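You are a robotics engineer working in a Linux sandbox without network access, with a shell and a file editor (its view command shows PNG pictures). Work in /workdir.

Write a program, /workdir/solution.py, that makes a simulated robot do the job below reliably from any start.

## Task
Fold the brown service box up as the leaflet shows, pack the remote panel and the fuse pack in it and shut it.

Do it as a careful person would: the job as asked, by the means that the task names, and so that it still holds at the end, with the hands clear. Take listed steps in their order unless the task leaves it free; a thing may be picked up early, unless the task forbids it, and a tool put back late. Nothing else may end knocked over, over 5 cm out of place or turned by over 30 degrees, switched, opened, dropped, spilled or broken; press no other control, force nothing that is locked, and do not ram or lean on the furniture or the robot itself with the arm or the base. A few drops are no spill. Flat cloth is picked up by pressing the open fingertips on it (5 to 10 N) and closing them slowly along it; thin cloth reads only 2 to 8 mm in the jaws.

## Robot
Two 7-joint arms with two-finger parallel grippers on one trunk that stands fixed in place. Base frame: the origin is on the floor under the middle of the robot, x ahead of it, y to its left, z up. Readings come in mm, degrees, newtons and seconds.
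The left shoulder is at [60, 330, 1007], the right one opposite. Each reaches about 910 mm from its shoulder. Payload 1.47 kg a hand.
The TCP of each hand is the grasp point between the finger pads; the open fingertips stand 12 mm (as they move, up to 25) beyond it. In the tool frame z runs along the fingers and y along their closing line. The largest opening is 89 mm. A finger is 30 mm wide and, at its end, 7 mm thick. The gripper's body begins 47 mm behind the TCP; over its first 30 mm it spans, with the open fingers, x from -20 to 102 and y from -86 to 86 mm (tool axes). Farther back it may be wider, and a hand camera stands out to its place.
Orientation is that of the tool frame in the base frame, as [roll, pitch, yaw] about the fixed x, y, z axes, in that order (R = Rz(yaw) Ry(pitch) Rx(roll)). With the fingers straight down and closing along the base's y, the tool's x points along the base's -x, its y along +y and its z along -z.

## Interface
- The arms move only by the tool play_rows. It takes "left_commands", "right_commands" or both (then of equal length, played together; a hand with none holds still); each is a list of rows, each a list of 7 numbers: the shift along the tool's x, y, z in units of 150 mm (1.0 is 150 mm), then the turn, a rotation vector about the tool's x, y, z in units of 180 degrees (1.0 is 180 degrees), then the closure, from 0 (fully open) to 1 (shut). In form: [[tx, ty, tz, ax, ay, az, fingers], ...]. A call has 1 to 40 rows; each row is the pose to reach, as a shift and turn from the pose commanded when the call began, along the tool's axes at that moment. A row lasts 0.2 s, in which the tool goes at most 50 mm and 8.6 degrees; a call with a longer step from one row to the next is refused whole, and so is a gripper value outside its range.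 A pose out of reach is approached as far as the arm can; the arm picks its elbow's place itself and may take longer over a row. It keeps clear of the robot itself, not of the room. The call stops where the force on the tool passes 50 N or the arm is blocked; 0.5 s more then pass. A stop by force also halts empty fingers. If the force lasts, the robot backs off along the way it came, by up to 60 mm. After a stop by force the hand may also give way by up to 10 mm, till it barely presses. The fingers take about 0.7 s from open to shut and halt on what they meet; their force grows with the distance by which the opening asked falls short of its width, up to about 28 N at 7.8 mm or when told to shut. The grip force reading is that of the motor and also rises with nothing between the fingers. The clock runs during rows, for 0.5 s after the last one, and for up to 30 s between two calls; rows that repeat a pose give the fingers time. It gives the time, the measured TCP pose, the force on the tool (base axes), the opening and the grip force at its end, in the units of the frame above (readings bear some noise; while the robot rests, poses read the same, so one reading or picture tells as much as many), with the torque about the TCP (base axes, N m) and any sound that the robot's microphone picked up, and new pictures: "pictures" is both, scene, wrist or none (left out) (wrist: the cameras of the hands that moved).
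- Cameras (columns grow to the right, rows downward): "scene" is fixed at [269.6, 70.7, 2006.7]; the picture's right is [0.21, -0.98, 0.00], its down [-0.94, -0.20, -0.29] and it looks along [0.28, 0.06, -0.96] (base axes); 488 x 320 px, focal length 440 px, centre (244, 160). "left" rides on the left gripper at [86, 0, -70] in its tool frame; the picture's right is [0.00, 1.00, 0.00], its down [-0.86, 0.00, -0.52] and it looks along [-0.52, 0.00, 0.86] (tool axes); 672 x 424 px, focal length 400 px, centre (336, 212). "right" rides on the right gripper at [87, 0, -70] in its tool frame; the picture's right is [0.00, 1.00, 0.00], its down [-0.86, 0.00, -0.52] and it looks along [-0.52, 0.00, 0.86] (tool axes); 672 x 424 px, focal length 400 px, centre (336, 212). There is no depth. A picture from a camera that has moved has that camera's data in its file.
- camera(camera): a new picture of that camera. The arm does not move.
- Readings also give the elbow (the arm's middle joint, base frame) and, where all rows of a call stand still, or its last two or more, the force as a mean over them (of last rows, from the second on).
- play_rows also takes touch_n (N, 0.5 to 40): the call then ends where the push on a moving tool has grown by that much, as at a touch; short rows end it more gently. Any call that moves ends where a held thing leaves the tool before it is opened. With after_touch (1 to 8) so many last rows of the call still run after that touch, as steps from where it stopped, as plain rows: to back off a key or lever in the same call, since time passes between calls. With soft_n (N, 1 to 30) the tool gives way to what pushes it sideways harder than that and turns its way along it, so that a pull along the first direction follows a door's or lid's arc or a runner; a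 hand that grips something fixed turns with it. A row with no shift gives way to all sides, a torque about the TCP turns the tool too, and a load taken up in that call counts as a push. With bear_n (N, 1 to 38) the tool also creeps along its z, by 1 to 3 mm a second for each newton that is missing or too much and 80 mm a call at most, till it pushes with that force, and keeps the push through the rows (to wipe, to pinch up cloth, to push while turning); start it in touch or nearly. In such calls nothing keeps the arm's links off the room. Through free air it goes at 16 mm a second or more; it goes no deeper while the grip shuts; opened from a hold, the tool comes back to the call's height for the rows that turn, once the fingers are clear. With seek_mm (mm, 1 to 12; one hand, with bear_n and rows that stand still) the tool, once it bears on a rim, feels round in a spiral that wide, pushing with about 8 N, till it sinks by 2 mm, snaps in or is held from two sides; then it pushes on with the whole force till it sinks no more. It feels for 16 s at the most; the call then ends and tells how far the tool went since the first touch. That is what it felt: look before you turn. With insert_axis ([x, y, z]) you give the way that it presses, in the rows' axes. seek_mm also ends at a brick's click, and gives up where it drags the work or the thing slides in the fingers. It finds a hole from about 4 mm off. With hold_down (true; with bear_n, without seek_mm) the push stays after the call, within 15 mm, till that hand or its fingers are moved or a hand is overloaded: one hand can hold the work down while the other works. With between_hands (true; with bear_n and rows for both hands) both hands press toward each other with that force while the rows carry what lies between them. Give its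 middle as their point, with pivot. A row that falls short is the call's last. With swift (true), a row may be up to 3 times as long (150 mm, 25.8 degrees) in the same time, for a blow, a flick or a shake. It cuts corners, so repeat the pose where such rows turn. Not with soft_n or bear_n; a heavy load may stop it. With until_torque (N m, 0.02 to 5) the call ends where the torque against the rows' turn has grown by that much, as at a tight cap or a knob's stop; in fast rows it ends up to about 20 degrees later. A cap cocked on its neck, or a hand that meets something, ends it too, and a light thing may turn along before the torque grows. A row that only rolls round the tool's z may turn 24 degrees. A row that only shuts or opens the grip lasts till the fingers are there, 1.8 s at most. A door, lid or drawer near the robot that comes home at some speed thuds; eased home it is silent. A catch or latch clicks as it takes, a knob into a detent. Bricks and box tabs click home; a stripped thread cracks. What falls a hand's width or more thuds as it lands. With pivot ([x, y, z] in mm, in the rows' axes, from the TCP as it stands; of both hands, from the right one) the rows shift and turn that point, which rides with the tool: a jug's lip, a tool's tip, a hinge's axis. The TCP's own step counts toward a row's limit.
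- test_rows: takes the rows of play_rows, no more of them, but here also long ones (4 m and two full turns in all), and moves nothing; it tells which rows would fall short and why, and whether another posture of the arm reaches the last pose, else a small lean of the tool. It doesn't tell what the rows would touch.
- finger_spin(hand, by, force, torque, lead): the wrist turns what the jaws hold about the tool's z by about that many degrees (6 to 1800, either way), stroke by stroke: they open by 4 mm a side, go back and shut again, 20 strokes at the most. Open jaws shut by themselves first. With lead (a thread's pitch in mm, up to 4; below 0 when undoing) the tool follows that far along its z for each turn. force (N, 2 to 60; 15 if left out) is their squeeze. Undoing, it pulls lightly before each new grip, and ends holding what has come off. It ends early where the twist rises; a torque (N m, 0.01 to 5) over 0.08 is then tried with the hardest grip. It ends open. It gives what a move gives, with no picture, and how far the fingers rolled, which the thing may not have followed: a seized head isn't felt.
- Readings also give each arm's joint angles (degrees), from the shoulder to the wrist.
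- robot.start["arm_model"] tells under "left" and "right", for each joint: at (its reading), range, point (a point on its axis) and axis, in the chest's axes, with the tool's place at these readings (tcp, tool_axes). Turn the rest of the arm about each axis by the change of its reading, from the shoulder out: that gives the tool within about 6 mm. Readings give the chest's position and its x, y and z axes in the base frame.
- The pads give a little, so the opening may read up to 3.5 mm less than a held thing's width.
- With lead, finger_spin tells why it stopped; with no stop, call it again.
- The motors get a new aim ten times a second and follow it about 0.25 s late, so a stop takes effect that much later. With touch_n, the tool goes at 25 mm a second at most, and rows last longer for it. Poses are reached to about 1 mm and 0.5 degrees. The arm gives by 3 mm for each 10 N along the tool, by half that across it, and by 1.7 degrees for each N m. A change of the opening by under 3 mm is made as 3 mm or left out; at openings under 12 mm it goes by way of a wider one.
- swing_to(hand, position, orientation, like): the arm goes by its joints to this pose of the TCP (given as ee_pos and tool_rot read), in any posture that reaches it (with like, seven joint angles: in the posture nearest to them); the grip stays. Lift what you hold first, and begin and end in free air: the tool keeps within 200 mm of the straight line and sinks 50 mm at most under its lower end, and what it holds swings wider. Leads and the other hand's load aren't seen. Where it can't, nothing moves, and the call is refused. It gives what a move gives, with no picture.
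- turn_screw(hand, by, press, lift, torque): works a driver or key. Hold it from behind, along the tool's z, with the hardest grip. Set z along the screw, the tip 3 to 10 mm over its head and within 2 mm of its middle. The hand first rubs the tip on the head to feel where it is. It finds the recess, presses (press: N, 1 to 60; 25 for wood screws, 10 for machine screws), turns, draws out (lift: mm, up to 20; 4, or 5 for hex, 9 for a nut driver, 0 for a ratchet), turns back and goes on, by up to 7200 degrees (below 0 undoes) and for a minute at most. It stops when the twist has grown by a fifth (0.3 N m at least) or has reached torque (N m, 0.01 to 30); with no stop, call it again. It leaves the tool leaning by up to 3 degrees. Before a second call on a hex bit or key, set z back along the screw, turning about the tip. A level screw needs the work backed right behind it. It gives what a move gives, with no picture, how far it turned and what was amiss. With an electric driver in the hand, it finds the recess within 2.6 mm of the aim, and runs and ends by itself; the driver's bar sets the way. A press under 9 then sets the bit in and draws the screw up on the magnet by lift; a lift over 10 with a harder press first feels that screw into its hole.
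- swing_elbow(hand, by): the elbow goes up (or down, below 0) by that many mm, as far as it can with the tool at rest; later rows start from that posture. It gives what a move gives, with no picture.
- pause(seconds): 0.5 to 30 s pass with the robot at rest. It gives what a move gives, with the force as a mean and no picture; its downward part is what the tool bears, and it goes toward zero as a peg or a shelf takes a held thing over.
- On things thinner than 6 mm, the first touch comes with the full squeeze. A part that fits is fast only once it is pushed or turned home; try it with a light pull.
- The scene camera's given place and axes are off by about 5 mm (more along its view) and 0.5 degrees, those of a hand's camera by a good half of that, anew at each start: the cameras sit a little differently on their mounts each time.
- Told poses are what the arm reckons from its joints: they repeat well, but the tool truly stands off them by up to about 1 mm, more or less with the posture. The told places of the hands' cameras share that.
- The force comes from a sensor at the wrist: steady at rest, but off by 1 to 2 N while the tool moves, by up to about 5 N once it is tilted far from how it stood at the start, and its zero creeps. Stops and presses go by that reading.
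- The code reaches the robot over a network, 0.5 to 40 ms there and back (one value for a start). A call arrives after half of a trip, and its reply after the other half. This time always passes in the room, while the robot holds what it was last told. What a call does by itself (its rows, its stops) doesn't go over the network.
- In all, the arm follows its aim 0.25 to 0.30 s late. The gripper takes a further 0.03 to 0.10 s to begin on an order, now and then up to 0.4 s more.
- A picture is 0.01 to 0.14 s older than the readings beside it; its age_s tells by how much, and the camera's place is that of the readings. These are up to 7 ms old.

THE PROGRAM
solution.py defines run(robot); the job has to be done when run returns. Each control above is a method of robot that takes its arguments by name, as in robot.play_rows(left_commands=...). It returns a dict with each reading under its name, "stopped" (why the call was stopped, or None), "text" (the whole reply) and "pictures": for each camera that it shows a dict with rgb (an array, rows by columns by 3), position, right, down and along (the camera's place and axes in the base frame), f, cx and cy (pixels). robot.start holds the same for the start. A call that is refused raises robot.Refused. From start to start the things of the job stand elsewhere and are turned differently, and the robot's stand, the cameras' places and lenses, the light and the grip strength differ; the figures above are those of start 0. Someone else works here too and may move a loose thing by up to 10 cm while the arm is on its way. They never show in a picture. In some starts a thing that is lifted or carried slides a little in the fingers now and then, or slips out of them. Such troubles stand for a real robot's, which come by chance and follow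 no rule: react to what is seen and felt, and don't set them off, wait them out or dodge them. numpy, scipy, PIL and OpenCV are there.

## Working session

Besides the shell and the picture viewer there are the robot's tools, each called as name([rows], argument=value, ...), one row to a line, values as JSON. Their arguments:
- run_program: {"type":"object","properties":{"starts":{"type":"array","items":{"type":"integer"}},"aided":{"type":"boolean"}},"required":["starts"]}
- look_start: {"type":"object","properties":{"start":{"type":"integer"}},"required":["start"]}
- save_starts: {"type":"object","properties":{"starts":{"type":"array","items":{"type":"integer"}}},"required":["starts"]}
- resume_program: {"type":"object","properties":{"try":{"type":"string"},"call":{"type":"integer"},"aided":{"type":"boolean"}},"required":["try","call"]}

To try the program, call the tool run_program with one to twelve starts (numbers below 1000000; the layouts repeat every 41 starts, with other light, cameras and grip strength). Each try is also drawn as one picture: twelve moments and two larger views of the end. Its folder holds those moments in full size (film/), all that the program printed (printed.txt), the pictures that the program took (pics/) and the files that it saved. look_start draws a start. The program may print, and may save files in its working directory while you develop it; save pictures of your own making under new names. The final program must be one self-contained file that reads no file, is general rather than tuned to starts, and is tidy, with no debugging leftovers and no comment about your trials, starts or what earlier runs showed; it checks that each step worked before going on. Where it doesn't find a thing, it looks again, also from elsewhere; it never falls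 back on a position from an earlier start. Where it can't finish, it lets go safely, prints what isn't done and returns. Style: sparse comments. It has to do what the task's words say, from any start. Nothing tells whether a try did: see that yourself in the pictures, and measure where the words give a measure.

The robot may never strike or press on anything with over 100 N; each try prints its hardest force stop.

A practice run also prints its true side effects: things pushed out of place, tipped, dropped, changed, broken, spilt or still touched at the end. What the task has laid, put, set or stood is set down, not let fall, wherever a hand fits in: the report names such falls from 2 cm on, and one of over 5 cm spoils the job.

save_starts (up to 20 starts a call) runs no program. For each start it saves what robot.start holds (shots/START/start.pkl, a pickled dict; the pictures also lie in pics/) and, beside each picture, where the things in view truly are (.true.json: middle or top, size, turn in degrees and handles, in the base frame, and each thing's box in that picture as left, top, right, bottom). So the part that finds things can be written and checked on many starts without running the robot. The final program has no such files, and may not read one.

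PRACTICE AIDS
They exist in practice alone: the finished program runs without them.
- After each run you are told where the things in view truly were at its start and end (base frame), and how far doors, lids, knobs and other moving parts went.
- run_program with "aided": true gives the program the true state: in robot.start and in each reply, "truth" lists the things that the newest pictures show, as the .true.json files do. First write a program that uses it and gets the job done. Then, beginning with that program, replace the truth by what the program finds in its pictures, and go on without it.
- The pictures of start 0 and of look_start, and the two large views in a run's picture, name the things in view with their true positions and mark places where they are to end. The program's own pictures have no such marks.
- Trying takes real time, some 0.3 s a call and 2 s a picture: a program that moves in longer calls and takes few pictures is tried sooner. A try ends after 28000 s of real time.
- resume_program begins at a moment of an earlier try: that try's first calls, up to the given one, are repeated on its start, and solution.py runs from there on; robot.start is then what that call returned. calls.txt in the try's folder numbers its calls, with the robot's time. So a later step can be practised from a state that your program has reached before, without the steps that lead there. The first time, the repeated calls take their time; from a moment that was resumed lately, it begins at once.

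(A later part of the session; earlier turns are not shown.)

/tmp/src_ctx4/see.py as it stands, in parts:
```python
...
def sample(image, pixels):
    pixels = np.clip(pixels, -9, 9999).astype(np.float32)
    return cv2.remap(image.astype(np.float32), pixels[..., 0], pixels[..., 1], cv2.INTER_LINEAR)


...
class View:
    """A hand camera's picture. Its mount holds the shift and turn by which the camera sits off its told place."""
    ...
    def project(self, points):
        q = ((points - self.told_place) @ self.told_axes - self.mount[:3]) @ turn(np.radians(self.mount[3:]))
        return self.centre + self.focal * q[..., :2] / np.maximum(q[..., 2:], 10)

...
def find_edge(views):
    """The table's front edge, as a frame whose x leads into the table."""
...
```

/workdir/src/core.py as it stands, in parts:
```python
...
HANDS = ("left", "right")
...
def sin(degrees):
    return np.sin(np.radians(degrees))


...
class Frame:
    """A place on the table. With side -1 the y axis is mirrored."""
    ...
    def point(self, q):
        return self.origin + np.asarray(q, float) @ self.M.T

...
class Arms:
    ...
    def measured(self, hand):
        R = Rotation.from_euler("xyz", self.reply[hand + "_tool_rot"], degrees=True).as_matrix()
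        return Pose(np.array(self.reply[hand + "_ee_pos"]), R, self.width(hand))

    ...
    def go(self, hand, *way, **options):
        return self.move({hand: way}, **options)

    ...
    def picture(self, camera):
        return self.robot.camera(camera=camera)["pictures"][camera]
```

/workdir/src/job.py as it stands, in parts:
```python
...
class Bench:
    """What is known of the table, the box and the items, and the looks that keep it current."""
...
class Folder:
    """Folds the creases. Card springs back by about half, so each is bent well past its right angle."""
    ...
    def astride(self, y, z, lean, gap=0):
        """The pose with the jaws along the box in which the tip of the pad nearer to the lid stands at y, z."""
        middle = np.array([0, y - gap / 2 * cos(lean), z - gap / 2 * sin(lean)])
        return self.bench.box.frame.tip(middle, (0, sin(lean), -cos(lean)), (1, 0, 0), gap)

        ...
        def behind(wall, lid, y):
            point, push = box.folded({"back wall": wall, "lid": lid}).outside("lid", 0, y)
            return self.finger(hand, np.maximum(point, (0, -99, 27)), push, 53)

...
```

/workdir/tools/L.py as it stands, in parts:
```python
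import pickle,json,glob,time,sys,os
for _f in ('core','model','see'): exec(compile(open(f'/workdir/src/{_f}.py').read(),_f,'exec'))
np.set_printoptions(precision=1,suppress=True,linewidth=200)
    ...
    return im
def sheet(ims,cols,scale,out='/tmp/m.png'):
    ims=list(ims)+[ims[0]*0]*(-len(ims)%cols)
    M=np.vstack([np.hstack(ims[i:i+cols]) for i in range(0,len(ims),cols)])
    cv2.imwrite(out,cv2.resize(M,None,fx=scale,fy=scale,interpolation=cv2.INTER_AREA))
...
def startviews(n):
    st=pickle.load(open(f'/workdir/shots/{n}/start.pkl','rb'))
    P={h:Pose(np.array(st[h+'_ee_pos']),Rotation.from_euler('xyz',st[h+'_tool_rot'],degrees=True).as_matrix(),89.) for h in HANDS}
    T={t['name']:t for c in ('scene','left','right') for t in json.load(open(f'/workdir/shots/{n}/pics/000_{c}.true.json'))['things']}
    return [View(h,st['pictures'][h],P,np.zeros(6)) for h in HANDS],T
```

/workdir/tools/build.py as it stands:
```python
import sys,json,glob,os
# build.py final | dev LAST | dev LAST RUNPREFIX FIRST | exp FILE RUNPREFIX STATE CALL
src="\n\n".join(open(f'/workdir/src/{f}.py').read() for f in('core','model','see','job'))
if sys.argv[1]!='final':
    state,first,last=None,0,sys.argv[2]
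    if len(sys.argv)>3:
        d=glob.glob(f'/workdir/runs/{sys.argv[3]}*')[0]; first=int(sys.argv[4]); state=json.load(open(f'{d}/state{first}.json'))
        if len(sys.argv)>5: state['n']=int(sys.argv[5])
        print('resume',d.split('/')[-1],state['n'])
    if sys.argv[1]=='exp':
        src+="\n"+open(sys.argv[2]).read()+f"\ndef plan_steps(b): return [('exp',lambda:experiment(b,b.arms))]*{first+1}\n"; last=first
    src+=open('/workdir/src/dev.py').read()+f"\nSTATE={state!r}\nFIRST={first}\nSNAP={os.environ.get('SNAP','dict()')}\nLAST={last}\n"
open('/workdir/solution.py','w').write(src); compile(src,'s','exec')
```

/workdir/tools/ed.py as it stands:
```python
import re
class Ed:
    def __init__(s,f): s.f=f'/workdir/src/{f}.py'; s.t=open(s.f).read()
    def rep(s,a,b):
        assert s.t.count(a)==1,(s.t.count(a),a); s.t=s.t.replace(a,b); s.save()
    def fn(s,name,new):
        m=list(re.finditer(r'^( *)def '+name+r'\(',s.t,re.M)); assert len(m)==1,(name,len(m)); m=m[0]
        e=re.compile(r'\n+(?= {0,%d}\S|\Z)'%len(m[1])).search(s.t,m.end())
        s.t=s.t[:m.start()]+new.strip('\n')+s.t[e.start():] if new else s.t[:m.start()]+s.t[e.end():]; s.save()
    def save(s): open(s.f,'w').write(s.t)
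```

```bash
cd /workdir && tools/lg 043 | grep -vE " (pick|carry) "
```

```text
== 11 raise the back wall (call 160)
161 hold_at r(-1 103 17) g0 wt=93 fw=89 iw=86 Nfe=90 Ffe=90 Ns=92 Fs=92 Fbe=79 Nbe=79 
163 raise_back l(-65 -75 -16) g0 bw=3 tilt=3 
164 raise_back l(-10 68 142) g0 wt=81 iw=98 lid=8 Ns=89 Fs=88 Fbe=90 bw=89 Nbe=90 tilt=89 
165 raise_back l(-31 -92 193) g0 Fbe=82 bw=30 Nbe=83 tilt=30 
166 raise_back r(0 224 210) g0 
167 lay_open l(-5 13 11) g0 tilt=0 
168 lay_open l(-4 14 10) g0 F(-3 -0 17) 
169 lay_open r(1 159 167) g0 lid=4 bw=7 
  LOOK 172 True q=0.90 at 528.8 116.3 2.6 err 1.8 -0.7 -0.4  fw=86/90 bw=9/7 Fs=89/89 Ns=83/89
== 12 fold the far wing in (call 173)
174 lay_lid l(5 188 20) g0 tilt=2 
175 lay_lid r(116 246 27) g50 
176 lay_lid r(90 245 26) g50 
177 lay_lid l(5 190 8) g0 F(-6 3 18) r(86 247 25) g50 F(5 -1 -3) G3 lid=2 Fw=26 tilt=10 
178 lay_lid l(5 190 8) g0 F(-9 5 23) 
179 turn_in r(24 245 33) g50 F(2 -0 4) Fw=164 
180 turn_in r(66 290 120) g50 Fw=85 
181 free_lid l(7 167 156) g0 lid=4 bw=8 tilt=0 
  LOOK 183 True q=0.89 at 529.8 116.0 1.8 err 0.8 -1.0 -0.2  fw=86/90 bw=12/8 Fs=87/89 Fw=81/85 Ns=85/89
== 13 slide the box onto the table (call 184)
185 drag l(-87 -9 61) g36 
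186 drag l(-20 5 22) g3 G25 tilt=3 
187 drag l(-31 -26 138) g30 tilt=0 
  LOOK 189 True q=0.90 at 592.7 114.5 2.1 err 1.7 -1.5 0.1  fw=86/90 bw=13/10 Fs=89/89 Fw=82/85 Ns=82/89
== 14 fold the near wing in (call 190)
191 lay_lid l(5 189 22) g0 tilt=3 
192 lay_lid r(-116 245 27) g50 
193 lay_lid r(-91 245 27) g50 
194 lay_lid l(7 191 8) g0 F(-2 1 13) r(-88 247 25) g50 F(-4 -2 -3) lid=2 Nw=19 tilt=12 
195 lay_lid l(7 191 8) g0 F(-5 2 22) 
196 turn_in r(-25 244 37) g50 F(-1 1 4) Nw=156 
197 turn_in r(-68 291 117) g50 Nw=81 
198 free_lid l(3 164 153) g0 lid=5 tilt=0 
  LOOK 201 True q=0.91 at 591.2 113.6 3.5 err 1.2 -0.4 -0.5  fw=86/90 bw=13/10 Fs=89/89 Fw=82/85 Ns=83/89 Nw=76/81
203 lay_lid l(5 190 21) g0 tilt=4 
204 lay_lid l(5 191 8) g0 F(-7 3 15) lid=2 tilt=12 
205 lay_lid l(5 191 8) g0 F(-9 5 23) 
206 turn_in r(-80 245 27) g50 
207 turn_in r(-25 244 31) g50 F(-2 0 4) Nw=170 
208 turn_in r(-68 290 119) g50 Nw=89 
209 free_lid l(6 166 153) g0 lid=4 tilt=0 
  LOOK 212 True q=0.94 at 590.3 113.3 3.6 err 0.3 -0.7 -0.4  fw=87/90 bw=12/9 Fs=87/89 Fw=81/85 Ns=84/89 Nw=86/89
== 15 fold the flap in (call 213)
214 lay_lid l(6 188 26) g0 
215 lay_lid r(1 347 14) g0 
216 lay_lid r(1 315 14) g0 
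217 lay_lid l(6 190 10) g0 F(-8 4 18) r(1 307 12) g0 F(2 -3 0) flap=48 tilt=10 
218 lay_lid l(6 190 8) g0 F(-8 5 22) flap=62 tilt=13 
219 flap r(1 267 27) g0 F(1 -3 0) flap=125 
220 flap r(1 304 99) g0 flap=64 
221 free_lid l(5 166 155) g0 tilt=0 
  LOOK 223 True q=0.92 at 589.7 113.7 3.8 err -0.3 -0.3 -0.2  fw=92/90 bw=14/10 flap=60/64 Fs=86/89 Fw=82/85 Ns=85/89 Nw=87/89
== 16 pack the remote panel and the fuse pack (call 224)
  LOOK 226 True q=0.90 at 589.7 113.8 3.8 err -0.3 -0.2 -0.2  fw=92/90 bw=14/10 flap=59/64 Fs=86/89 Fw=82/85 Ns=85/89 Nw=87/89
  LOOK 240 True q=0.96 at 589.6 115.1 3.1 err -0.4 1.1 -0.9 edge 492/2.0 
  LOOK 247 True q=0.92 at 589.4 114.0 3.8 err -0.6 -0.0 -0.2  fw=92/90 bw=14/10 flap=59/64 Fs=86/89 Fw=83/85 Ns=85/89 Nw=87/89
  LOOK 261 True q=0.97 at 589.2 114.8 3.3 err -0.8 0.8 -0.7 edge 492/2.0 
  LOOK 268 True q=0.90 at 588.7 113.6 3.7 err -0.3 -0.4 -0.3  fw=92/90 bw=14/10 flap=60/64 Fs=87/89 Fw=82/85 Ns=85/89 Nw=87/89
== 17 shut the lid (call 269)
272 shut r(1 277 15) g0 
273 ease r(1 25 103) g0 lid=50 Fbe=90 bw=90 Nbe=90 
274 shut l(-1 -108 83) g0 
275 ease r(-0 -3 87) g0 lid=68 Fw=87 
276 shut l(-1 -100 63) g0 r(-1 -23 78) g0 flap=97 lid=79 
277 ease r(-0 -28 67) g0 flap=93 lid=87 
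278 shut r(0 -29 60) g0 F(0 -2 5) flap=88 lid=92 
279 shut r(-1 -30 69) g0 
  LOOK 282 True q=1.00 at 587.1 129.0 3.8 err -0.9 -1.0 -0.2  fw=88/90 bw=89/90 lid=98/92 flap=68/88 Fs=88/89 Fw=82/88 Ns=88/89 Nw=85/89
== 18 take the hands away (call 283)
== 19 END (call 284)
285 run 
286 run 
  LOOK 288 True q=1.00 at 587.1 129.2 3.8 err -0.9 -0.8 -0.2  fw=89/90 bw=89/90 lid=95/92 flap=70/88 Fs=88/89 Fw=82/88 Ns=88/89 Nw=84/89
```

```bash
cd /workdir && cat > /tmp/e.py <<'E'
import sys; sys.path.insert(0,'/workdir/tools')
from ed import Ed
j=Ed('job')
j.rep('{"far wing": 167, "near wing": 158}','{"far wing": 167, "near wing": 165}')
j.rep("(0, 52, 71, 82), (150, 195, 210, 230)","(0, 52, 82), (150, 213, 218)")
j.rep("behind(91, 89, 230), *[behind(93, 89.5, 230)]","behind(91, 89, 218), *[behind(93, 89.5, 218)]")
j.rep("behind(92, 84, 230)","behind(92, 84, 218)")
E
python3 /tmp/e.py; python3 tools/build.py dev 99
```

```text
(no output)
```

run_program(starts=[25,24,36,17,40], aided=true)

```text
start 25: the program ran to its end; ended at 303 s after 134 calls; force stops 0; side effects: none; picture: runs/044_start25/film.png
truly, at the start (base frame, mm): brown service box middle [481.0, 146.0, 741.0], turned 159.0 degrees; remote panel middle [399.0, -289.0, 751.0], turned 166.0 degrees; brown service box inside top [481.0, 145.0, 743.0], turned 159.0 degrees; fuse pack middle [593.0, -302.0, 752.0], turned -133.0 degrees; brown service box right side middle [382.0, 185.0, 741.0], turned to 0.0 degrees (shut 90.0, open 0.0); brown service box lid flap middle [371.0, -137.0, 741.0], turned to 0.0 degrees (shut 90.0, open 0.0); brown service box back wall middle [443.0, 47.0, 741.0], turned to -0.0 degrees (shut 90.0, open 0.0); brown service box left lid wing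 middle [494.0, -84.0, 741.0], turned to 0.0 degrees (shut 90.0, open 0.0); brown service box right back ear middle [344.0, 86.0, 741.0], turned to 0.0 degrees (shut 90.0, open 0.0); brown service box front wall middle [520.0, 245.0, 741.0], turned to -0.0 degrees (shut 90.0, open 0.0); brown service box right front ear middle [421.0, 285.0, 741.0], turned to -0.0 degrees (shut 90.0, open 0.0); brown service box left side middle [580.0, 108.0, 741.0], turned to -0.0 degrees (shut 90.0, open 0.0); brown service box wall top middle [530.0, 271.0, 741.0], turned to -0.0 degrees (shut 90.0, open 0.0); brown service box lid middle [406.0, -47.0, 741.0], turned to 0.0 degrees (shut 90.0, open 0.0); brown service box left back ear middle [542.0, 9.0, 741.0], turned to 0.0 degrees (shut 90.0, open 0.0); brown service box inner wall middle [540.0, 297.0, 741.0], turned to 0.0 degrees (shut 90.0, open 0.0)
truly, at the end (base frame, mm): brown service box middle [347.0, -43.0, 742.0], turned 179.0 degrees; remote panel middle [386.0, -514.0, 751.0], turned 60.0 degrees; brown service box inside top [347.0, -45.0, 743.0], turned 179.0 degrees; fuse pack middle [546.0, -519.0, 752.0], turned -111.0 degrees; brown service box inner wall middle [351.0, 118.0, 742.0], turned to 0.0 degrees (shut 90.0, open 0.0); brown service box lid flap middle [339.0, -347.0, 742.0], turned to 0.0 degrees (shut 90.0, open 0.0); brown service box wall top middle [351.0, 91.0, 742.0], turned to 0.0 degrees (shut 90.0, open 0.0); brown service box front wall middle [350.0, 63.0, 742.0], turned to -0.0 degrees (shut 90.0, open 0.0); brown service box lid middle [342.0, -251.0, 742.0], turned to 0.0 degrees (shut 90.0, open 0.0); brown service box right front ear middle [244.0, 67.0, 741.0], turned to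 -0.1 degrees (shut 90.0, open 0.0); brown service box left front ear middle [456.0, 61.0, 742.0], turned to 0.0 degrees (shut 90.0, open 0.0); brown service box right lid wing middle [246.0, -251.0, 741.0], turned to 0.0 degrees (shut 90.0, open 0.0); brown service box left lid wing middle [438.0, -256.0, 742.0], turned to 0.0 degrees (shut 90.0, open 0.0); brown service box back wall middle [345.0, -150.0, 742.0], turned to -0.0 degrees (shut 90.0, open 0.0); brown service box right side middle [241.0, -41.0, 741.0], turned to -0.0 degrees (shut 90.0, open 0.0); brown service box left side middle [453.0, -46.0, 742.0], turned to -0.0 degrees (shut 90.0, open 0.0)
truly, parts that move: brown service box right side turns from 90 (shut) to 0 (open) degrees: 0 at the start, 0 to 0 on the way, -0 at the end; brown service box lid flap turns from 90 (shut) to 0 (open) degrees: 0 at the start, 0 to 0 on the way, 0 at the end; brown service box back wall turns from 90 (shut) to 0 (open) degrees: -0 at the start, -0 to -0 on the way, -0 at the end; brown service box left lid wing turns from 90 (shut) to 0 (open) degrees: 0 at the start, 0 to 0 on the way, 0 at the end; brown service box right back ear turns from 90 (shut) to 0 (open) degrees: 0 at the start, 0 to 0 on the way, -0 at the end; brown service box front wall turns from 90 (shut) to 0 (open) degrees: -0 at the start, -0 to -0 on the way, -0 at the end; brown service box right front ear turns from 90 (shut) to 0 (open) degrees: -0 at the start, -0.1 to -0 on the way, -0.1 at the end; brown service box left side turns from 90 (shut) to 0 (open) degrees: -0 at the start, -0 to -0 on the way, -0 at the end
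FAILED raise the far side the right hand does not reach its work

start 24: the program ran to its end; ended at 434 s after 196 calls; force stops 0; side effects: none; picture: runs/044_start24/film.png
truly, at the start (base frame, mm): brown service box middle [457.0, 256.0, 741.0], turned 31.0 degrees; remote panel middle [581.0, -88.0, 751.0], turned -128.0 degrees; brown service box inside top [456.0, 257.0, 743.0], turned 31.0 degrees; fuse pack middle [652.0, 64.0, 752.0], turned -135.0 degrees; brown service box right lid wing middle [430.0, 485.0, 741.0], turned to 0.0 degrees (shut 90.0, open 0.0); brown service box right back ear middle [493.0, 401.0, 741.0], turned to 0.0 degrees (shut 90.0, open 0.0); brown service box lid middle [350.0, 433.0, 741.0], turned to -0.0 degrees (shut 90.0, open 0.0); brown service box back wall middle [402.0, 346.0, 741.0], turned to -0.0 degrees (shut 90.0, open 0.0); brown service box right side middle [548.0, 311.0, 741.0], turned to -0.0 degrees (shut 90.0, open 0.0); brown service box lid flap middle [300.0, 515.0, 741.0], turned to 0.0 degrees (shut 90.0, open 0.0); brown service box left lid wing middle [266.0, 386.0, 741.0], turned to 0.0 degrees (shut 90.0, open 0.0); brown service box left back ear middle [312.0, 291.0, 741.0], turned to 0.0 degrees (shut 90.0, open 0.0); brown service box inner wall middle [541.0, 117.0, 741.0], turned to 0.0 degrees (shut 90.0, open 0.0); brown service box left front ear middle [422.0, 109.0, 741.0], turned to -0.0 degrees (shut 90.0, open 0.0); brown service box wall top middle [527.0, 141.0, 741.0], turned to -0.0 degrees (shut 90.0, open 0.0); brown service box right front ear middle [603.0, 219.0, 741.0], turned to -0.0 degrees (shut 90.0, open 0.0)
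truly, at the end (base frame, mm): brown service box middle [349.0, 43.0, 742.0], turned 6.0 degrees; remote panel middle [585.0, -246.0, 751.0], turned -81.0 degrees; brown service box inside top [348.0, 45.0, 743.0], turned 6.0 degrees; brown service box left front ear middle [292.0, -44.0, 776.0], turned to 85.2 degrees (shut 90.0, open 0.0); brown service box right front ear middle [422.0, -29.0, 777.0], turned to 88.6 degrees (shut 90.0, open 0.0); brown service box inner wall middle [365.0, -118.0, 742.0], turned to 0.3 degrees (shut 90.0, open 0.0); brown service box lid flap middle [318.0, 345.0, 741.0], turned to 0.0 degrees (shut 90.0, open 0.0); brown service box wall top middle [362.0, -91.0, 742.0], turned to 0.4 degrees (shut 90.0, open 0.0); brown service box front wall middle [359.0, -63.0, 742.0], turned to -0.0 degrees (shut 90.0, open 0.0); brown service box lid middle [328.0, 249.0, 741.0], turned to 0.0 degrees (shut 90.0, open 0.0); brown service box left lid wing middle [232.0, 243.0, 741.0], turned to -0.0 degrees (shut 90.0, open 0.0); brown service box right lid wing middle [423.0, 262.0, 742.0], turned to 0.0 degrees (shut 90.0, open 0.0); brown service box left side middle [257.0, 34.0, 764.0], turned to 65.5 degrees (shut 90.0, open 0.0); brown service box right side middle [441.0, 52.0, 764.0], turned to 63.3 degrees (shut 90.0, open 0.0); brown service box left back ear middle [246.0, 139.0, 764.0], turned to -1.0 degrees (shut 90.0, open 0.0); brown service box right back ear middle [409.0, 126.0, 776.0], turned to 93.3 degrees (shut 90.0, open 0.0)
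truly, parts that move: brown service box right lid wing turns from 90 (shut) to 0 (open) degrees: 0 at the start, 0 to 0 on the way, 0 at the end; brown service box right back ear turns from 90 (shut) to 0 (open) degrees: 0 at the start, 0 to 162.5 on the way, 93.3 at the end; brown service box lid turns from 90 (shut) to 0 (open) degrees: -0 at the start, -0 to 0.1 on the way, 0 at the end; brown service box back wall turns from 90 (shut) to 0 (open) degrees: -0 at the start, -0.1 to 0.2 on the way, -0 at the end; brown service box right side turns from 90 (shut) to 0 (open) degrees: -0 at the start, -0.2 to 127.7 on the way, 63.3 at the end; brown service box lid flap turns from 90 (shut) to 0 (open) degrees: 0 at the start, 0 to 0 on the way, 0 at the end; brown service box left lid wing turns from 90 (shut) to 0 (open) degrees: 0 at the start, 0 to 0 on the way, -0 at the end; brown service box left back ear turns from 90 (shut) to 0 (open) degrees: 0 at the start, -3.3 to 0 on the way, -1 at the end
FAILED fold the back ears in the left hand does not reach its work

start 36: the program ran to its end; ended at 370 s after 169 calls; force stops 0; side effects: none; picture: runs/044_start36/film.png
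truly, at the start (base frame, mm): brown service box middle [452.0, 127.0, 741.0], turned 177.0 degrees; remote panel middle [647.0, -295.0, 751.0], turned -159.0 degrees; brown service box inside top [452.0, 125.0, 743.0], turned 177.0 degrees; fuse pack middle [499.0, -296.0, 752.0], turned -73.0 degrees; brown service box lid flap middle [437.0, -176.0, 741.0], turned to 0.0 degrees (shut 90.0, open 0.0); brown service box front wall middle [457.0, 233.0, 741.0], turned to -0.0 degrees (shut 90.0, open 0.0); brown service box right side middle [346.0, 132.0, 741.0], turned to -0.0 degrees (shut 90.0, open 0.0); brown service box wall top middle [459.0, 261.0, 741.0], turned to -0.0 degrees (shut 90.0, open 0.0); brown service box left side middle [558.0, 122.0, 741.0], turned to -0.0 degrees (shut 90.0, open 0.0); brown service box right front ear middle [351.0, 240.0, 741.0], turned to -0.0 degrees (shut 90.0, open 0.0); brown service box back wall middle [447.0, 21.0, 741.0], turned to -0.0 degrees (shut 90.0, open 0.0); brown service box inner wall middle [460.0, 289.0, 741.0], turned to 0.0 degrees (shut 90.0, open 0.0); brown service box left front ear middle [563.0, 229.0, 741.0], turned to -0.0 degrees (shut 90.0, open 0.0); brown service box right back ear middle [341.0, 27.0, 741.0], turned to 0.0 degrees (shut 90.0, open 0.0); brown service box left lid wing middle [537.0, -88.0, 741.0], turned to 0.0 degrees (shut 90.0, open 0.0); brown service box left back ear middle [553.0, 16.0, 741.0], turned to 0.0 degrees (shut 90.0, open 0.0)
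truly, at the end (base frame, mm): brown service box middle [361.0, -45.0, 742.0], turned 173.0 degrees; brown service box inside top [360.0, -47.0, 743.0], turned 173.0 degrees; brown service box left front ear middle [436.0, 27.0, 776.0], turned to 84.6 degrees (shut 90.0, open 0.0); brown service box right front ear middle [307.0, 43.0, 775.0], turned to 84.3 degrees (shut 90.0, open 0.0); brown service box lid flap middle [323.0, -346.0, 742.0], turned to 0.0 degrees (shut 90.0, open 0.0); brown service box inner wall middle [381.0, 115.0, 742.0], turned to 0.1 degrees (shut 90.0, open 0.0); brown service box wall top middle [377.0, 88.0, 742.0], turned to 0.1 degrees (shut 90.0, open 0.0); brown service box front wall middle [374.0, 60.0, 741.0], turned to 0.0 degrees (shut 90.0, open 0.0); brown service box lid middle [335.0, -251.0, 741.0], turned to 0.1 degrees (shut 90.0, open 0.0); brown service box right lid wing middle [239.0, -242.0, 742.0], turned to 0.0 degrees (shut 90.0, open 0.0); brown service box left lid wing middle [430.0, -266.0, 742.0], turned to 0.0 degrees (shut 90.0, open 0.0); brown service box right side middle [270.0, -34.0, 764.0], turned to 67.2 degrees (shut 90.0, open 0.0); brown service box left side middle [452.0, -56.0, 764.0], turned to 63.8 degrees (shut 90.0, open 0.0); brown service box right back ear middle [257.0, -139.0, 764.0], turned to -1.3 degrees (shut 90.0, open 0.0); brown service box left back ear middle [418.0, -130.0, 776.0], turned to 92.7 degrees (shut 90.0, open 0.0); brown service box back wall middle [347.0, -151.0, 742.0], turned to -0.1 degrees (shut 90.0, open 0.0)
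truly, parts that move: brown service box lid flap turns from 90 (shut) to 0 (open) degrees: 0 at the start, 0 to 0 on the way, 0 at the end; brown service box front wall turns from 90 (shut) to 0 (open) degrees: -0 at the start, -0 to 0.3 on the way, 0 at the end; brown service box right side turns from 90 (shut) to 0 (open) degrees: -0 at the start, -1.9 to 135 on the way, 67.2 at the end; brown service box wall top turns from 90 (shut) to 0 (open) degrees: -0 at the start, -0 to 0.1 on the way, 0.1 at the end; brown service box left side turns from 90 (shut) to 0 (open) degrees: -0 at the start, -0 to 127.9 on the way, 63.8 at the end; brown service box right front ear turns from 90 (shut) to 0 (open) degrees: -0 at the start, -1.4 to 163.1 on the way, 84.3 at the end; brown service box back wall turns from 90 (shut) to 0 (open) degrees: -0 at the start, -0.5 to 0.1 on the way, -0.1 at the end; brown service box inner wall turns from 90 (shut) to 0 (open) degrees: 0 at the start, 0 to 0.1 on the way, 0.1 at the end
FAILED fold the back ears in the right hand does not reach its work

start 17: the program ran to its end; ended at 448 s after 200 calls; force stops 0; side effects: none; picture: runs/044_start17/film.png
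truly, at the start (base frame, mm): brown service box middle [440.0, 338.0, 741.0], turned -17.0 degrees; remote panel middle [494.0, 33.0, 751.0], turned 156.0 degrees; brown service box inside top [441.0, 340.0, 743.0], turned -17.0 degrees; fuse pack middle [547.0, -70.0, 752.0], turned 115.0 degrees; brown service box back wall middle [472.0, 440.0, 741.0], turned to -0.0 degrees (shut 90.0, open 0.0); brown service box left side middle [339.0, 370.0, 741.0], turned to -0.0 degrees (shut 90.0, open 0.0); brown service box inner wall middle [392.0, 184.0, 741.0], turned to 0.0 degrees (shut 90.0, open 0.0); brown service box left back ear middle [370.0, 471.0, 741.0], turned to 0.0 degrees (shut 90.0, open 0.0); brown service box right front ear middle [510.0, 204.0, 741.0], turned to -0.0 degrees (shut 90.0, open 0.0); brown service box wall top middle [400.0, 210.0, 741.0], turned to -0.0 degrees (shut 90.0, open 0.0); brown service box right side middle [542.0, 307.0, 741.0], turned to -0.0 degrees (shut 90.0, open 0.0); brown service box right back ear middle [573.0, 408.0, 741.0], turned to 0.0 degrees (shut 90.0, open 0.0); brown service box front wall middle [409.0, 237.0, 741.0], turned to -0.0 degrees (shut 90.0, open 0.0); brown service box lid middle [502.0, 536.0, 741.0], turned to 0.0 degrees (shut 90.0, open 0.0); brown service box left front ear middle [307.0, 267.0, 741.0], turned to -0.0 degrees (shut 90.0, open 0.0); brown service box left lid wing middle [411.0, 568.0, 741.0], turned to 0.0 degrees (shut 90.0, open 0.0)
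truly, at the end (base frame, mm): brown service box middle [355.0, 71.0, 742.0], turned 5.0 degrees; brown service box inside top [355.0, 73.0, 743.0], turned 5.0 degrees; fuse pack middle [552.0, -250.0, 752.0], turned 99.0 degrees; brown service box right front ear middle [427.0, -5.0, 776.0], turned to 83.2 degrees (shut 90.0, open 0.0); brown service box left front ear middle [300.0, -15.0, 774.0], turned to 85.1 degrees (shut 90.0, open 0.0); brown service box inner wall middle [369.0, -90.0, 742.0], turned to 0.0 degrees (shut 90.0, open 0.0); brown service box lid flap middle [329.0, 373.0, 741.0], turned to 0.0 degrees (shut 90.0, open 0.0); brown service box wall top middle [366.0, -63.0, 742.0], turned to 0.2 degrees (shut 90.0, open 0.0); brown service box front wall middle [364.0, -35.0, 742.0], turned to 0.0 degrees (shut 90.0, open 0.0); brown service box lid middle [337.0, 277.0, 741.0], turned to 0.0 degrees (shut 90.0, open 0.0); brown service box right lid wing middle [432.0, 289.0, 742.0], turned to 0.0 degrees (shut 90.0, open 0.0); brown service box left lid wing middle [241.0, 272.0, 742.0], turned to 0.0 degrees (shut 90.0, open 0.0); brown service box left side middle [265.0, 63.0, 765.0], turned to 70.3 degrees (shut 90.0, open 0.0); brown service box right side middle [446.0, 79.0, 764.0], turned to 65.6 degrees (shut 90.0, open 0.0); brown service box left back ear middle [258.0, 169.0, 765.0], turned to 2.9 degrees (shut 90.0, open 0.0); brown service box right back ear middle [415.0, 152.0, 775.0], turned to 94.9 degrees (shut 90.0, open 0.0)
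truly, parts that move: brown service box back wall turns from 90 (shut) to 0 (open) degrees: -0 at the start, -0.5 to 0.1 on the way, -0 at the end; brown service box left side turns from 90 (shut) to 0 (open) degrees: -0 at the start, -1.6 to 136.1 on the way, 70.3 at the end; brown service box inner wall turns from 90 (shut) to 0 (open) degrees: 0 at the start, 0 to 0 on the way, 0 at the end; brown service box left back ear turns from 90 (shut) to 0 (open) degrees: 0 at the start, -2.9 to 2.9 on the way, 2.9 at the end; brown service box right front ear turns from 90 (shut) to 0 (open) degrees: -0 at the start, -0 to 158.1 on the way, 83.2 at the end; brown service box wall top turns from 90 (shut) to 0 (open) degrees: -0 at the start, -0 to 0.2 on the way, 0.2 at the end; brown service box right side turns from 90 (shut) to 0 (open) degrees: -0 at the start, -0 to 131.3 on the way, 65.6 at the end; brown service box right back ear turns from 90 (shut) to 0 (open) degrees: 0 at the start, 0 to 164.9 on the way, 94.9 at the end
FAILED fold the back ears in the left hand does not reach its work

start 40: the program ran to its end; ended at 723 s after 290 calls; force stops 4, the hardest at 69 N; side effects: none; picture: runs/044_start40/film.png
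truly, at the start (base frame, mm): brown service box middle [580.0, 190.0, 741.0], turned -32.0 degrees; remote panel middle [600.0, -40.0, 751.0], turned 106.0 degrees; brown service box inside top [581.0, 191.0, 743.0], turned -32.0 degrees; fuse pack middle [700.0, -103.0, 752.0], turned 171.0 degrees; brown service box left back ear middle [545.0, 335.0, 741.0], turned to 0.0 degrees (shut 90.0, open 0.0); brown service box left lid wing middle [608.0, 419.0, 741.0], turned to 0.0 degrees (shut 90.0, open 0.0); brown service box left side middle [489.0, 245.0, 741.0], turned to -0.0 degrees (shut 90.0, open 0.0); brown service box back wall middle [635.0, 280.0, 741.0], turned to -0.0 degrees (shut 90.0, open 0.0); brown service box inner wall middle [495.0, 52.0, 741.0], turned to 0.0 degrees (shut 90.0, open 0.0); brown service box lid middle [688.0, 366.0, 741.0], turned to 0.0 degrees (shut 90.0, open 0.0); brown service box right front ear middle [614.0, 43.0, 741.0], turned to -0.0 degrees (shut 90.0, open 0.0); brown service box wall top middle [510.0, 75.0, 741.0], turned to -0.0 degrees (shut 90.0, open 0.0); brown service box front wall middle [524.0, 99.0, 741.0], turned to -0.0 degrees (shut 90.0, open 0.0); brown service box lid flap middle [739.0, 448.0, 741.0], turned to 0.0 degrees (shut 90.0, open 0.0); brown service box left front ear middle [433.0, 154.0, 741.0], turned to -0.0 degrees (shut 90.0, open 0.0); brown service box right back ear middle [725.0, 224.0, 741.0], turned to 0.0 degrees (shut 90.0, open 0.0)
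truly, at the end (base frame, mm): brown service box middle [466.0, -50.0, 742.0], turned -3.0 degrees; remote panel middle [524.0, -319.0, 751.0], turned 92.0 degrees; brown service box inside top [466.0, -48.0, 743.0], turned -3.0 degrees; brown service box inner wall middle [462.0, -144.0, 794.0], turned to 62.0 degrees (shut 90.0, open 0.0); brown service box wall top middle [461.0, -165.0, 780.0], turned to 45.6 degrees (shut 90.0, open 0.0); brown service box left front ear middle [401.0, -126.0, 774.0], turned to 87.3 degrees (shut 90.0, open 0.0); brown service box right front ear middle [524.0, -132.0, 774.0], turned to 87.5 degrees (shut 90.0, open 0.0); brown service box front wall middle [461.0, -149.0, 759.0], turned to 45.7 degrees (shut 90.0, open 0.0); brown service box lid flap middle [480.0, 254.0, 741.0], turned to 0.0 degrees (shut 90.0, open 0.0); brown service box lid middle [476.0, 157.0, 741.0], turned to 0.0 degrees (shut 90.0, open 0.0); brown service box left lid wing middle [380.0, 165.0, 742.0], turned to 0.9 degrees (shut 90.0, open 0.0); brown service box right lid wing middle [572.0, 156.0, 742.0], turned to 0.0 degrees (shut 90.0, open 0.0); brown service box left side middle [377.0, -46.0, 765.0], turned to 71.1 degrees (shut 90.0, open 0.0); brown service box right side middle [555.0, -54.0, 765.0], turned to 71.0 degrees (shut 90.0, open 0.0); brown service box right back ear middle [533.0, 29.0, 774.0], turned to 83.0 degrees (shut 90.0, open 0.0); brown service box left back ear middle [406.0, 34.0, 774.0], turned to 83.8 degrees (shut 90.0, open 0.0)
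truly, parts that move: brown service box left back ear turns from 90 (shut) to 0 (open) degrees: 0 at the start, -0.8 to 160.4 on the way, 83.8 at the end; brown service box left lid wing turns from 90 (shut) to 0 (open) degrees: 0 at the start, 0 to 1 on the way, 0.9 at the end; brown service box left side turns from 90 (shut) to 0 (open) degrees: -0 at the start, -0.3 to 134.6 on the way, 71.1 at the end; brown service box back wall turns from 90 (shut) to 0 (open) degrees: -0 at the start, -0.1 to 6.1 on the way, -0 at the end; brown service box inner wall turns from 90 (shut) to 0 (open) degrees: 0 at the start, 0 to 112.2 on the way, 62 at the end; brown service box lid turns from 90 (shut) to 0 (open) degrees: 0 at the start, 0 to 0.1 on the way, 0 at the end; brown service box right front ear turns from 90 (shut) to 0 (open) degrees: -0 at the start, -0.4 to 162.1 on the way, 87.5 at the end; brown service box wall top turns from 90 (shut) to 0 (open) degrees: -0 at the start, -0.1 to 93.3 on the way, 45.6 at the end
FAILED roll the front wall over the ears stopped in row 8 (right hand): the force on the tool passed its limit at 68 N (the readings are from after the stop); the commanded pose is now the measured one
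```

```bash
cd /workdir; tools/sum 044
```

```text
044_start17 1:2set/2.0pick 3:10push,LEFT THE TOOL 6:OUT OF REACH,SHORT 8:4looks,OUT OF REACH,SHORT | FAIL@8 <run_path>.Failed: the left hand does not reach its work 
044_start24 1:2set/2.0pick 3:5push 5:2looks,OUT OF REACH,SHORT 6:OUT OF REACH,SHORT,q0.82 7:2looks 8:5looks,drag,OUT OF REACH,SHORT | FAIL@8 <run_path>.Failed: the left hand does not reach its work 
044_start25 1:2set/2.0pick 3:8push 5:4looks,OUT OF REACH,SHORT | FAIL@5 <run_path>.Failed: the right hand does not reach its work 
044_start36 1:2set/2.0pick 3:3push 6:2looks,drag,OUT OF REACH,SHORT 8:4looks,OUT OF REACH,SHORT | FAIL@8 <run_path>.Failed: the right hand does not reach its work 
044_start40 1:2set/2.0pick 3:17push 10:4looks,21nip,PASSED ITS LIMIT | FAIL@10 at 68 N (the readings are from after the stop); the commanded pose is now the measured one 
```

```bash
cd /workdir && f(){ sed -E 's/(left|right) hand out of reach, approached as far as the arm can: row [0-9]+ \(row [0-9]+:/OOR/; s/the arm would meet the robot.s//' | cut -c1-150; }; grep -h "out of reach" runs/044_start25/log.txt | head -2 | f; echo; awk '/^== 5/,/^== 9/' runs/044_start24/log.txt | grep -E "out of reach|==|LOOK|q\(" | head -34| f; echo;  grep -h "out of reach" runs/044_start36/log.txt | head -3 | f;  grep -h "out of reach" runs/044_start17/log.txt | head -3 | f
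```

```text
110 far_side l(126 -93 115) g54 q(130 -56 -102 118 -17 50 -40) r(-71 103 116) g10 OOR  body; short by 24.0 mm and 4.0 degrees)
117 far_side l(110 -53 111) g55 r(-85 96 122) g11 OOR  body; short by 38.0 mm and 2.0 degrees)

== 5 raise the far side (call 88)
89 far_side l(-69 103 116) g8 r(123 -92 114) g53 OOR  body; short by 28.0 mm and 4.0 degrees)
92 views l(1 282 261) g89 q(34 -55 -61 147 10 75 -98) r(-0 -153 261) g89 
  LOOK 94 True q=0.99 at 356.7 44.0 4.5 err -1.3 -1.0 -0.5  Fs=-2/0
96 far_side l(-111 39 -1) g0 q(98 -75 -122 168 -121 29 3) r(126 -38 25) g50 Ns=-5 tilt=10 
98 far_side l(-112 39 78) g0 q(86 -69 -95 176 -89 29 -8) tilt=8 
99 hold_at l(21 23 15) g0 F(-1 1 7) q(110 -74 -111 150 -90 26 -15) Fs=9 tilt=3 
100 hold_at l(20 23 12) g0 F(1 -1 19) q(110 -75 -113 150 -92 25 -15) Fs=13 tilt=0 
103 let_go l(19 26 93) g0 q(102 -72 -94 154 -72 33 -20) 
104 views l(0 282 263) g89 q(54 -98 -67 145 -26 82 -60) r(0 -154 261) g89 
  LOOK 106 True q=0.99 at 350.0 43.5 1.9 err -1.0 0.5 -0.1  Fs=63/65
== 6 raise the near side (call 107)
110 near_side r(-104 -38 2) g50 q(-26 -40 106 164 164 44 -166) 
111 turn_in r(-33 -37 51) g50 F(-5 -2 3) q(-32 -39 92 160 140 46 -159) Nbe=-3 Nfe=-3 Ns=136 
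112 turn_in r(-63 -38 61) g50 q(-17 -32 83 163 145 37 -164) Nbe=-1 Nfe=-1 Ns=90 OOR  body; short by 15.0 mm and 0.0 degrees)
114 views l(-11 56 115) g11 r(-63 -38 62) g55 q(-18 -32 83 163 145 37 -164) Ns=72 OOR  body; short by 29.0 mm and 4.0 degrees)
  LOOK 116 True q=0.82 at 359.2 44.1 4.0 err -1.8 1.1 0.0  Fs=60/65 Ns=59/58
== 7 fold the front ears in (call 117)
120 ears r(158 -117 33) g60 q(37 53 -24 72 -146 -59 90) Ns=55 
121 ears r(76 -50 32) g20 q(51 43 -26 89 -146 -51 98) Fs=88 Ffe=160 
122 ears r(84 -90 100) g61 q(50 36 -30 90 -149 -58 96) Fs=62 Ffe=84 
123 ears r(-158 -115 32) g61 q(71 6 -24 143 -158 -26 114) 
124 ears r(-76 -49 34) g24 F(-1 -2 3) G6 q(67 22 -25 121 -151 -36 108) Nfe=1 Ns=97 
125 ears r(-84 -89 100) g61 q(70 10 -29 126 -161 -42 114) Ns=71 
  LOOK 129 True q=1.00 at 359.7 43.0 4.1 err -1.3 1.0 0.1  Fs=60/62 Ffe=86/84 Ns=70/71 Nfe=2/1
  LOOK 141 True q=0.97 at 361.4 43.7 4.8 err -1.6 0.7 -0.2  Fs=61/63 Ffe=91/89 Ns=66/67 Nfe=84/85
== 8 fold the back ears in (call 142)
143 drag r(-107 -10 55) g36 q(-10 -17 81 163 3 -2 -27) 
144 drag r(-102 -1 19) g3 G25 q(-42 -19 112 161 -2 -11 -22) 
  LOOK 147 True q=0.97 at 347.8 43.0 5.3 err -1.2 -0.0 0.3  Fs=61/63 Ffe=92/89 Ns=65/66 Nfe=85/85
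149 hold_at r(1 -101 12) g0 q(78 15 -51 148 89 47 -145) 
150 hold_at r(1 -101 12) g0 F(-3 -1 10) q(78 15 -51 148 90 48 -146) 
154 ears l(-159 116 56) g61 q(85 -65 -58 181 -58 54 1) OOR  body; short by 23.0 mm and 0.0 degrees)
157 views l(-0 282 263) g89 q(51 -98 -66 148 -26 82 -59) r(-1 -155 263) g89 

105 views l(-49 -104 163) g64 q(127 -95 -62 157 92 -62 -176) r(-9 118 155) g33 OOR joint 7 at its end (1 is at the shoulder); short by 11.0 mm and 2.0
127 ears r(-159 116 48) g58 q(80 -53 -51 181 -51 43 -3) OOR  body; short by 16.0 mm and 0.0 degrees)
139 ears r(-158 116 49) g60 OOR  body; short by 17.0 mm and 0.0 degrees)
134 turn_in r(-66 -47 73) g50 q(-19 -45 86 162 138 45 -150) Ns=84 Nbe=-1 Nfe=-1 OOR  body; short by 15.0 mm and 0.0 degrees)
157 ears l(-158 114 40) g58 q(86 -116 -89 181 -89 106 2) OOR joint 2, 4 at its end (1 is at the shoulder); short by 9.0 mm and 0.0 degrees)
170 ears l(-158 115 50) g60 q(88 -115 -84 181 -84 105 4) OOR joint 2, 4 at its end (1 is at the shoulder); short by 18.0 mm and 0.0 degrees)
```

```bash
cd /workdir && tools/lg 044_start40 3 3 | head -24; tools/lg 044_start40 9 10 | head -40
```

```text
== 3 bring the box to the table's edge (call 45)
  LOOK 47 True q=1.00 at 579.6 190.1 -31.8 err -0.4 0.1 0.2 edge 428/-1.9 
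49 shove l(-1 346 0) g75 TOUCH@4
  LOOK 53 True q=1.00 at 460.5 2.1 -32.1 err -0.5 0.1 -0.1 edge 428/-1.9 
  LOOK 59 True q=1.00 at 482.0 -5.1 -24.2 err -1.0 0.9 -0.2 edge 424/-1.8 
  LOOK 65 True q=1.00 at 490.6 -7.2 -21.0 err -0.4 0.8 0.0 edge 423/-1.9 
  LOOK 73 True q=1.00 at 460.3 5.7 -21.7 err -0.7 0.7 0.3 edge 424/-1.7 
  LOOK 79 True q=1.00 at 510.1 1.3 -4.8 err -0.9 0.3 -0.8 edge 424/-1.8 
81 shove l(153 58 1) g76 TOUCH@4
  LOOK 85 True q=0.99 at 474.1 5.2 -5.1 err -0.9 1.2 -0.1 edge 424/-1.9 
88 shove l(-10 -165 4) g89 tilt=3 
89 shove l(-67 -125 222) g89 tilt=0 
  LOOK 91 True q=0.99 at 484.0 5.8 -2.0 err -1.0 0.8 -0.0 edge 423/-1.9 
  LOOK 97 True q=0.99 at 480.2 -53.6 -2.3 err -1.8 0.4 -0.3 edge 424/-1.8 
  LOOK 103 True q=0.99 at 490.8 -52.2 1.3 err -1.2 0.8 -0.7 edge 423/-1.9 
  LOOK 109 True q=1.00 at 524.9 -52.3 1.1 err -0.1 0.7 0.1 edge 424/-1.8 
  LOOK 115 True q=0.99 at 488.1 -52.7 0.6 err -0.9 0.3 -0.4 edge 424/-1.8 
  LOOK 121 True q=0.99 at 493.9 -56.1 -2.6 err -1.1 0.9 -0.6 edge 424/-1.8 
  LOOK 129 True q=0.99 at 481.6 -55.6 -5.5 err -1.4 0.4 -0.5 edge 424/-1.8 
131 shove l(-0 -209 0) g77 TOUCH@4
  LOOK 135 True q=0.99 at 488.9 4.2 -5.9 err -1.1 0.2 0.1 edge 424/-1.8 
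  LOOK 141 True q=0.99 at 490.5 4.2 -5.4 err -0.5 1.2 -0.4 edge 423/-1.8 
143 shove l(-0 347 1) g77 TOUCH@4
  LOOK 147 True q=0.99 at 484.0 -56.3 -5.7 err -1.0 0.7 -0.7 edge 424/-1.8 
== 9 raise the front wall (call 211)
214 raise_front r(-67 -178 -15) g0 F(-1 -2 -0) wt=2 fw=4 
215 raise_front r(-21 -89 80) g0 F(-1 -2 -0) iw=5 Ffe=89 wt=6 fw=88 Nfe=89 
216 raise_front r(-67 -202 80) g0 iw=1 Ffe=84 wt=1 fw=42 Nfe=85 
  LOOK 219 True q=0.96 at 464.2 -53.8 -2.6 err -0.8 2.2 -0.6  fw=41/42 Fs=63/66 Ns=64/66
== 10 roll the front wall over the ears (call 220)
221 stand_sides l(11 82 76) g88 
222 stand_sides l(1 82 50) g90 F(0 -0 5) Ns=78 Fs=77 
223 stand_sides l(-0 83 40) g91 F(0 -0 5) Ns=87 Fs=88 
224 roll_front r(0 -188 46) g0 Nbe=82 Ns=92 Ffe=88 Nfe=88 Fbe=82 Fs=92 
225 roll_front r(1 -69 10) g33 F(-0 -3 4) G4 iw=56 Ffe=90 wt=93 fw=90 Nfe=90 
226 lock_tabs r(0 -76 10) g18 F(-2 -6 7) G11 iw=94 wt=75 
227 lock_tabs r(0 -79 9) g10 F(-2 -4 4) G16 iw=111 wt=69 
228 lock_tabs r(0 -79 9) g9 F(-0 -3 1) G16 
229 lock_tabs r(0 -78 66) g24 Nbe=88 bw=6 iw=65 wt=52 fw=76 Fbe=88 tilt=6 
230 lock_tabs r(-0 -76 60) g0 Nbe=84 bw=0 iw=62 wt=50 fw=51 Fbe=84 tilt=0 
231 lock_tabs r(0 -81 43) g34 F(-2 -0 2) Ffe=86 wt=59 fw=45 Nfe=88 Fs=90 stopped in row 8 (right hand): the force on the tool passed its limit at 66 N (the readings are f
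232 withdraw l(-2 84 194) g88 Ns=89 iw=64 fw=42 Nfe=86 
233 withdraw r(1 -81 204) g28 Ns=70 iw=60 wt=48 Fs=69 
  LOOK 237 True q=0.98 at 464.8 -52.5 -2.4 err -1.2 1.5 -0.4  fw=43/43 Fs=66/69 Ns=68/70
239 stand_sides l(8 82 76) g88 
240 stand_sides l(-1 82 51) g90 F(0 0 4) Ns=80 Ffe=84 Fs=76 
241 stand_sides l(-3 83 41) g90 F(0 -0 5) Ns=90 Fs=87 
242 roll_front r(-0 -129 54) g89 F(-2 -1 -0) Ns=92 Ffe=88 Nfe=88 Fs=92 
243 roll_front r(-1 -69 8) g32 Nbe=86 iw=94 wt=57 fw=87 Fbe=86 
244 lock_tabs r(0 -75 8) g15 F(-1 -4 0) G4 iw=107 wt=65 fw=90 
245 lock_tabs r(-0 -78 8) g10 F(-0 -4 0) G12 iw=111 wt=69 
246 lock_tabs r(-1 -78 8) g9 G27 
247 lock_tabs r(0 -78 67) g24 Nbe=90 bw=2 iw=64 wt=49 fw=52 Fbe=88 tilt=2 
248 lock_tabs r(0 -76 60) g0 Nbe=87 bw=0 Fbe=86 tilt=0 
249 lock_tabs r(1 -81 46) g33 F(-2 -1 4) iw=60 wt=63 fw=43 Fs=90 stopped in row 8 (right hand): the force on the tool passed its limit at 69 N (the readings are from afte
250 withdraw l(-3 85 194) g88 Nbe=84 Ns=90 
251 withdraw r(1 -81 204) g28 Ns=70 wt=47 Nfe=86 Fs=70 
  LOOK 254 True q=0.98 at 464.9 -50.6 -2.7 err -1.1 2.4 -0.7  fw=41/44 Fs=67/70 Ns=68/70
256 stand_sides l(10 83 77) g89 
257 stand_sides l(0 82 50) g90 F(0 -0 4) Ns=82 Ffe=84 Fs=78 
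258 stand_sides l(-1 83 40) g91 F(0 -0 5) Ns=90 Fs=88 
259 roll_front r(1 -128 53) g86 Ffe=88 Nfe=88 Fs=92 
260 roll_front r(-1 -69 9) g32 F(-2 2 -1) Nbe=87 iw=97 wt=55 fw=87 Fbe=89 
261 lock_tabs r(-0 -75 8) g16 F(-2 -4 -0) G3 iw=109 wt=63 fw=90 
```

```bash
cd /workdir
cat > /tmp/t.py <<'E'
import time,sys,pickle,json,glob
for _f in ('core','model','see','job'): exec(compile(open(f'/workdir/src/{_f}.py').read(),f'/workdir/src/{_f}.py','exec'))
class R: pass
o=[]
for n in (25,24,36,21,7,15,17,11,23,10,5,16,2,18,28,39,38,1,8,3,30,12,20,26,33,31,9,29):
    r=R(); r.start=pickle.load(open(f'/workdir/shots/{n}/start.pkl','rb')); b=Bench(r)
    v=View('scene',r.start['pictures']['scene'],{h:b.arms.measured(h) for h in HANDS},np.zeros(6)); e=find_edge([v]) or Frame((450,0),0)
    y,x=np.meshgrid(np.arange(500,-400,-3),np.arange(500,100,-3)); P=e.point(np.dstack([x,y,0*x]))
    im=np.clip(sample(v.rgb,v.project(P)),0,255).astype(np.uint8)[:,:,::-1].copy()
    for d in(300,350,400): im[(500-d)//3,::3]=(0,0,255)
    for a in(-300,0,300): im[::3,(500-a)//3]=(0,255,255)
    cv2.putText(im,f'{n} {e.origin[0]:.0f}',(2,128),0,.5,(0,255,0),2); o.append(im)
cv2.imwrite('/tmp/m.png',np.vstack([np.hstack(o[i:i+4]) for i in range(0,28,4)]))
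E
python3 /tmp/t.py
```

```text
(no output)
```

View /tmp/m.png

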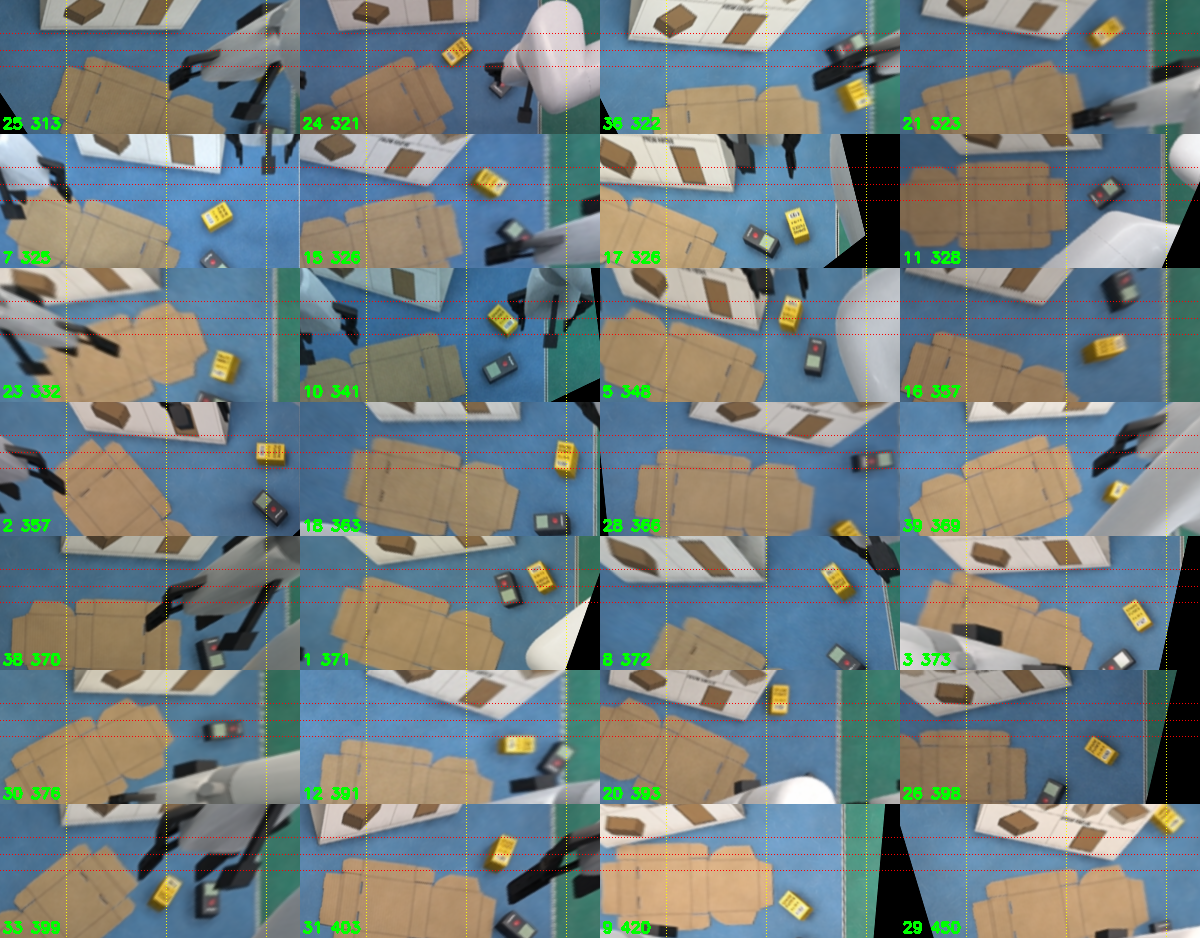

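```bash
cd /workdir && cat > /tmp/x.py <<'E'
def experiment(b, arms):
    f=Folder(b); h=b.front_hand
    arms.aim[h]=f.astride(-78.2,8,0)
    for lean in (-3,-6,-9,-12,-15,-8,0):
        g=9.7+42*sin(-lean)
        arms.go(h,*[f.astride(-73.4-g/2,8+lean/3,lean)]*3)
    for z in (2,-3,-8):
        if arms.clicks<2: arms.go(h,*[f.astride(-78.2,z,0)]*4,speed=3)
E
python3 tools/build.py exp /tmp/x.py 044_start40 10 228
```

```text
resume 044_start40 228
```

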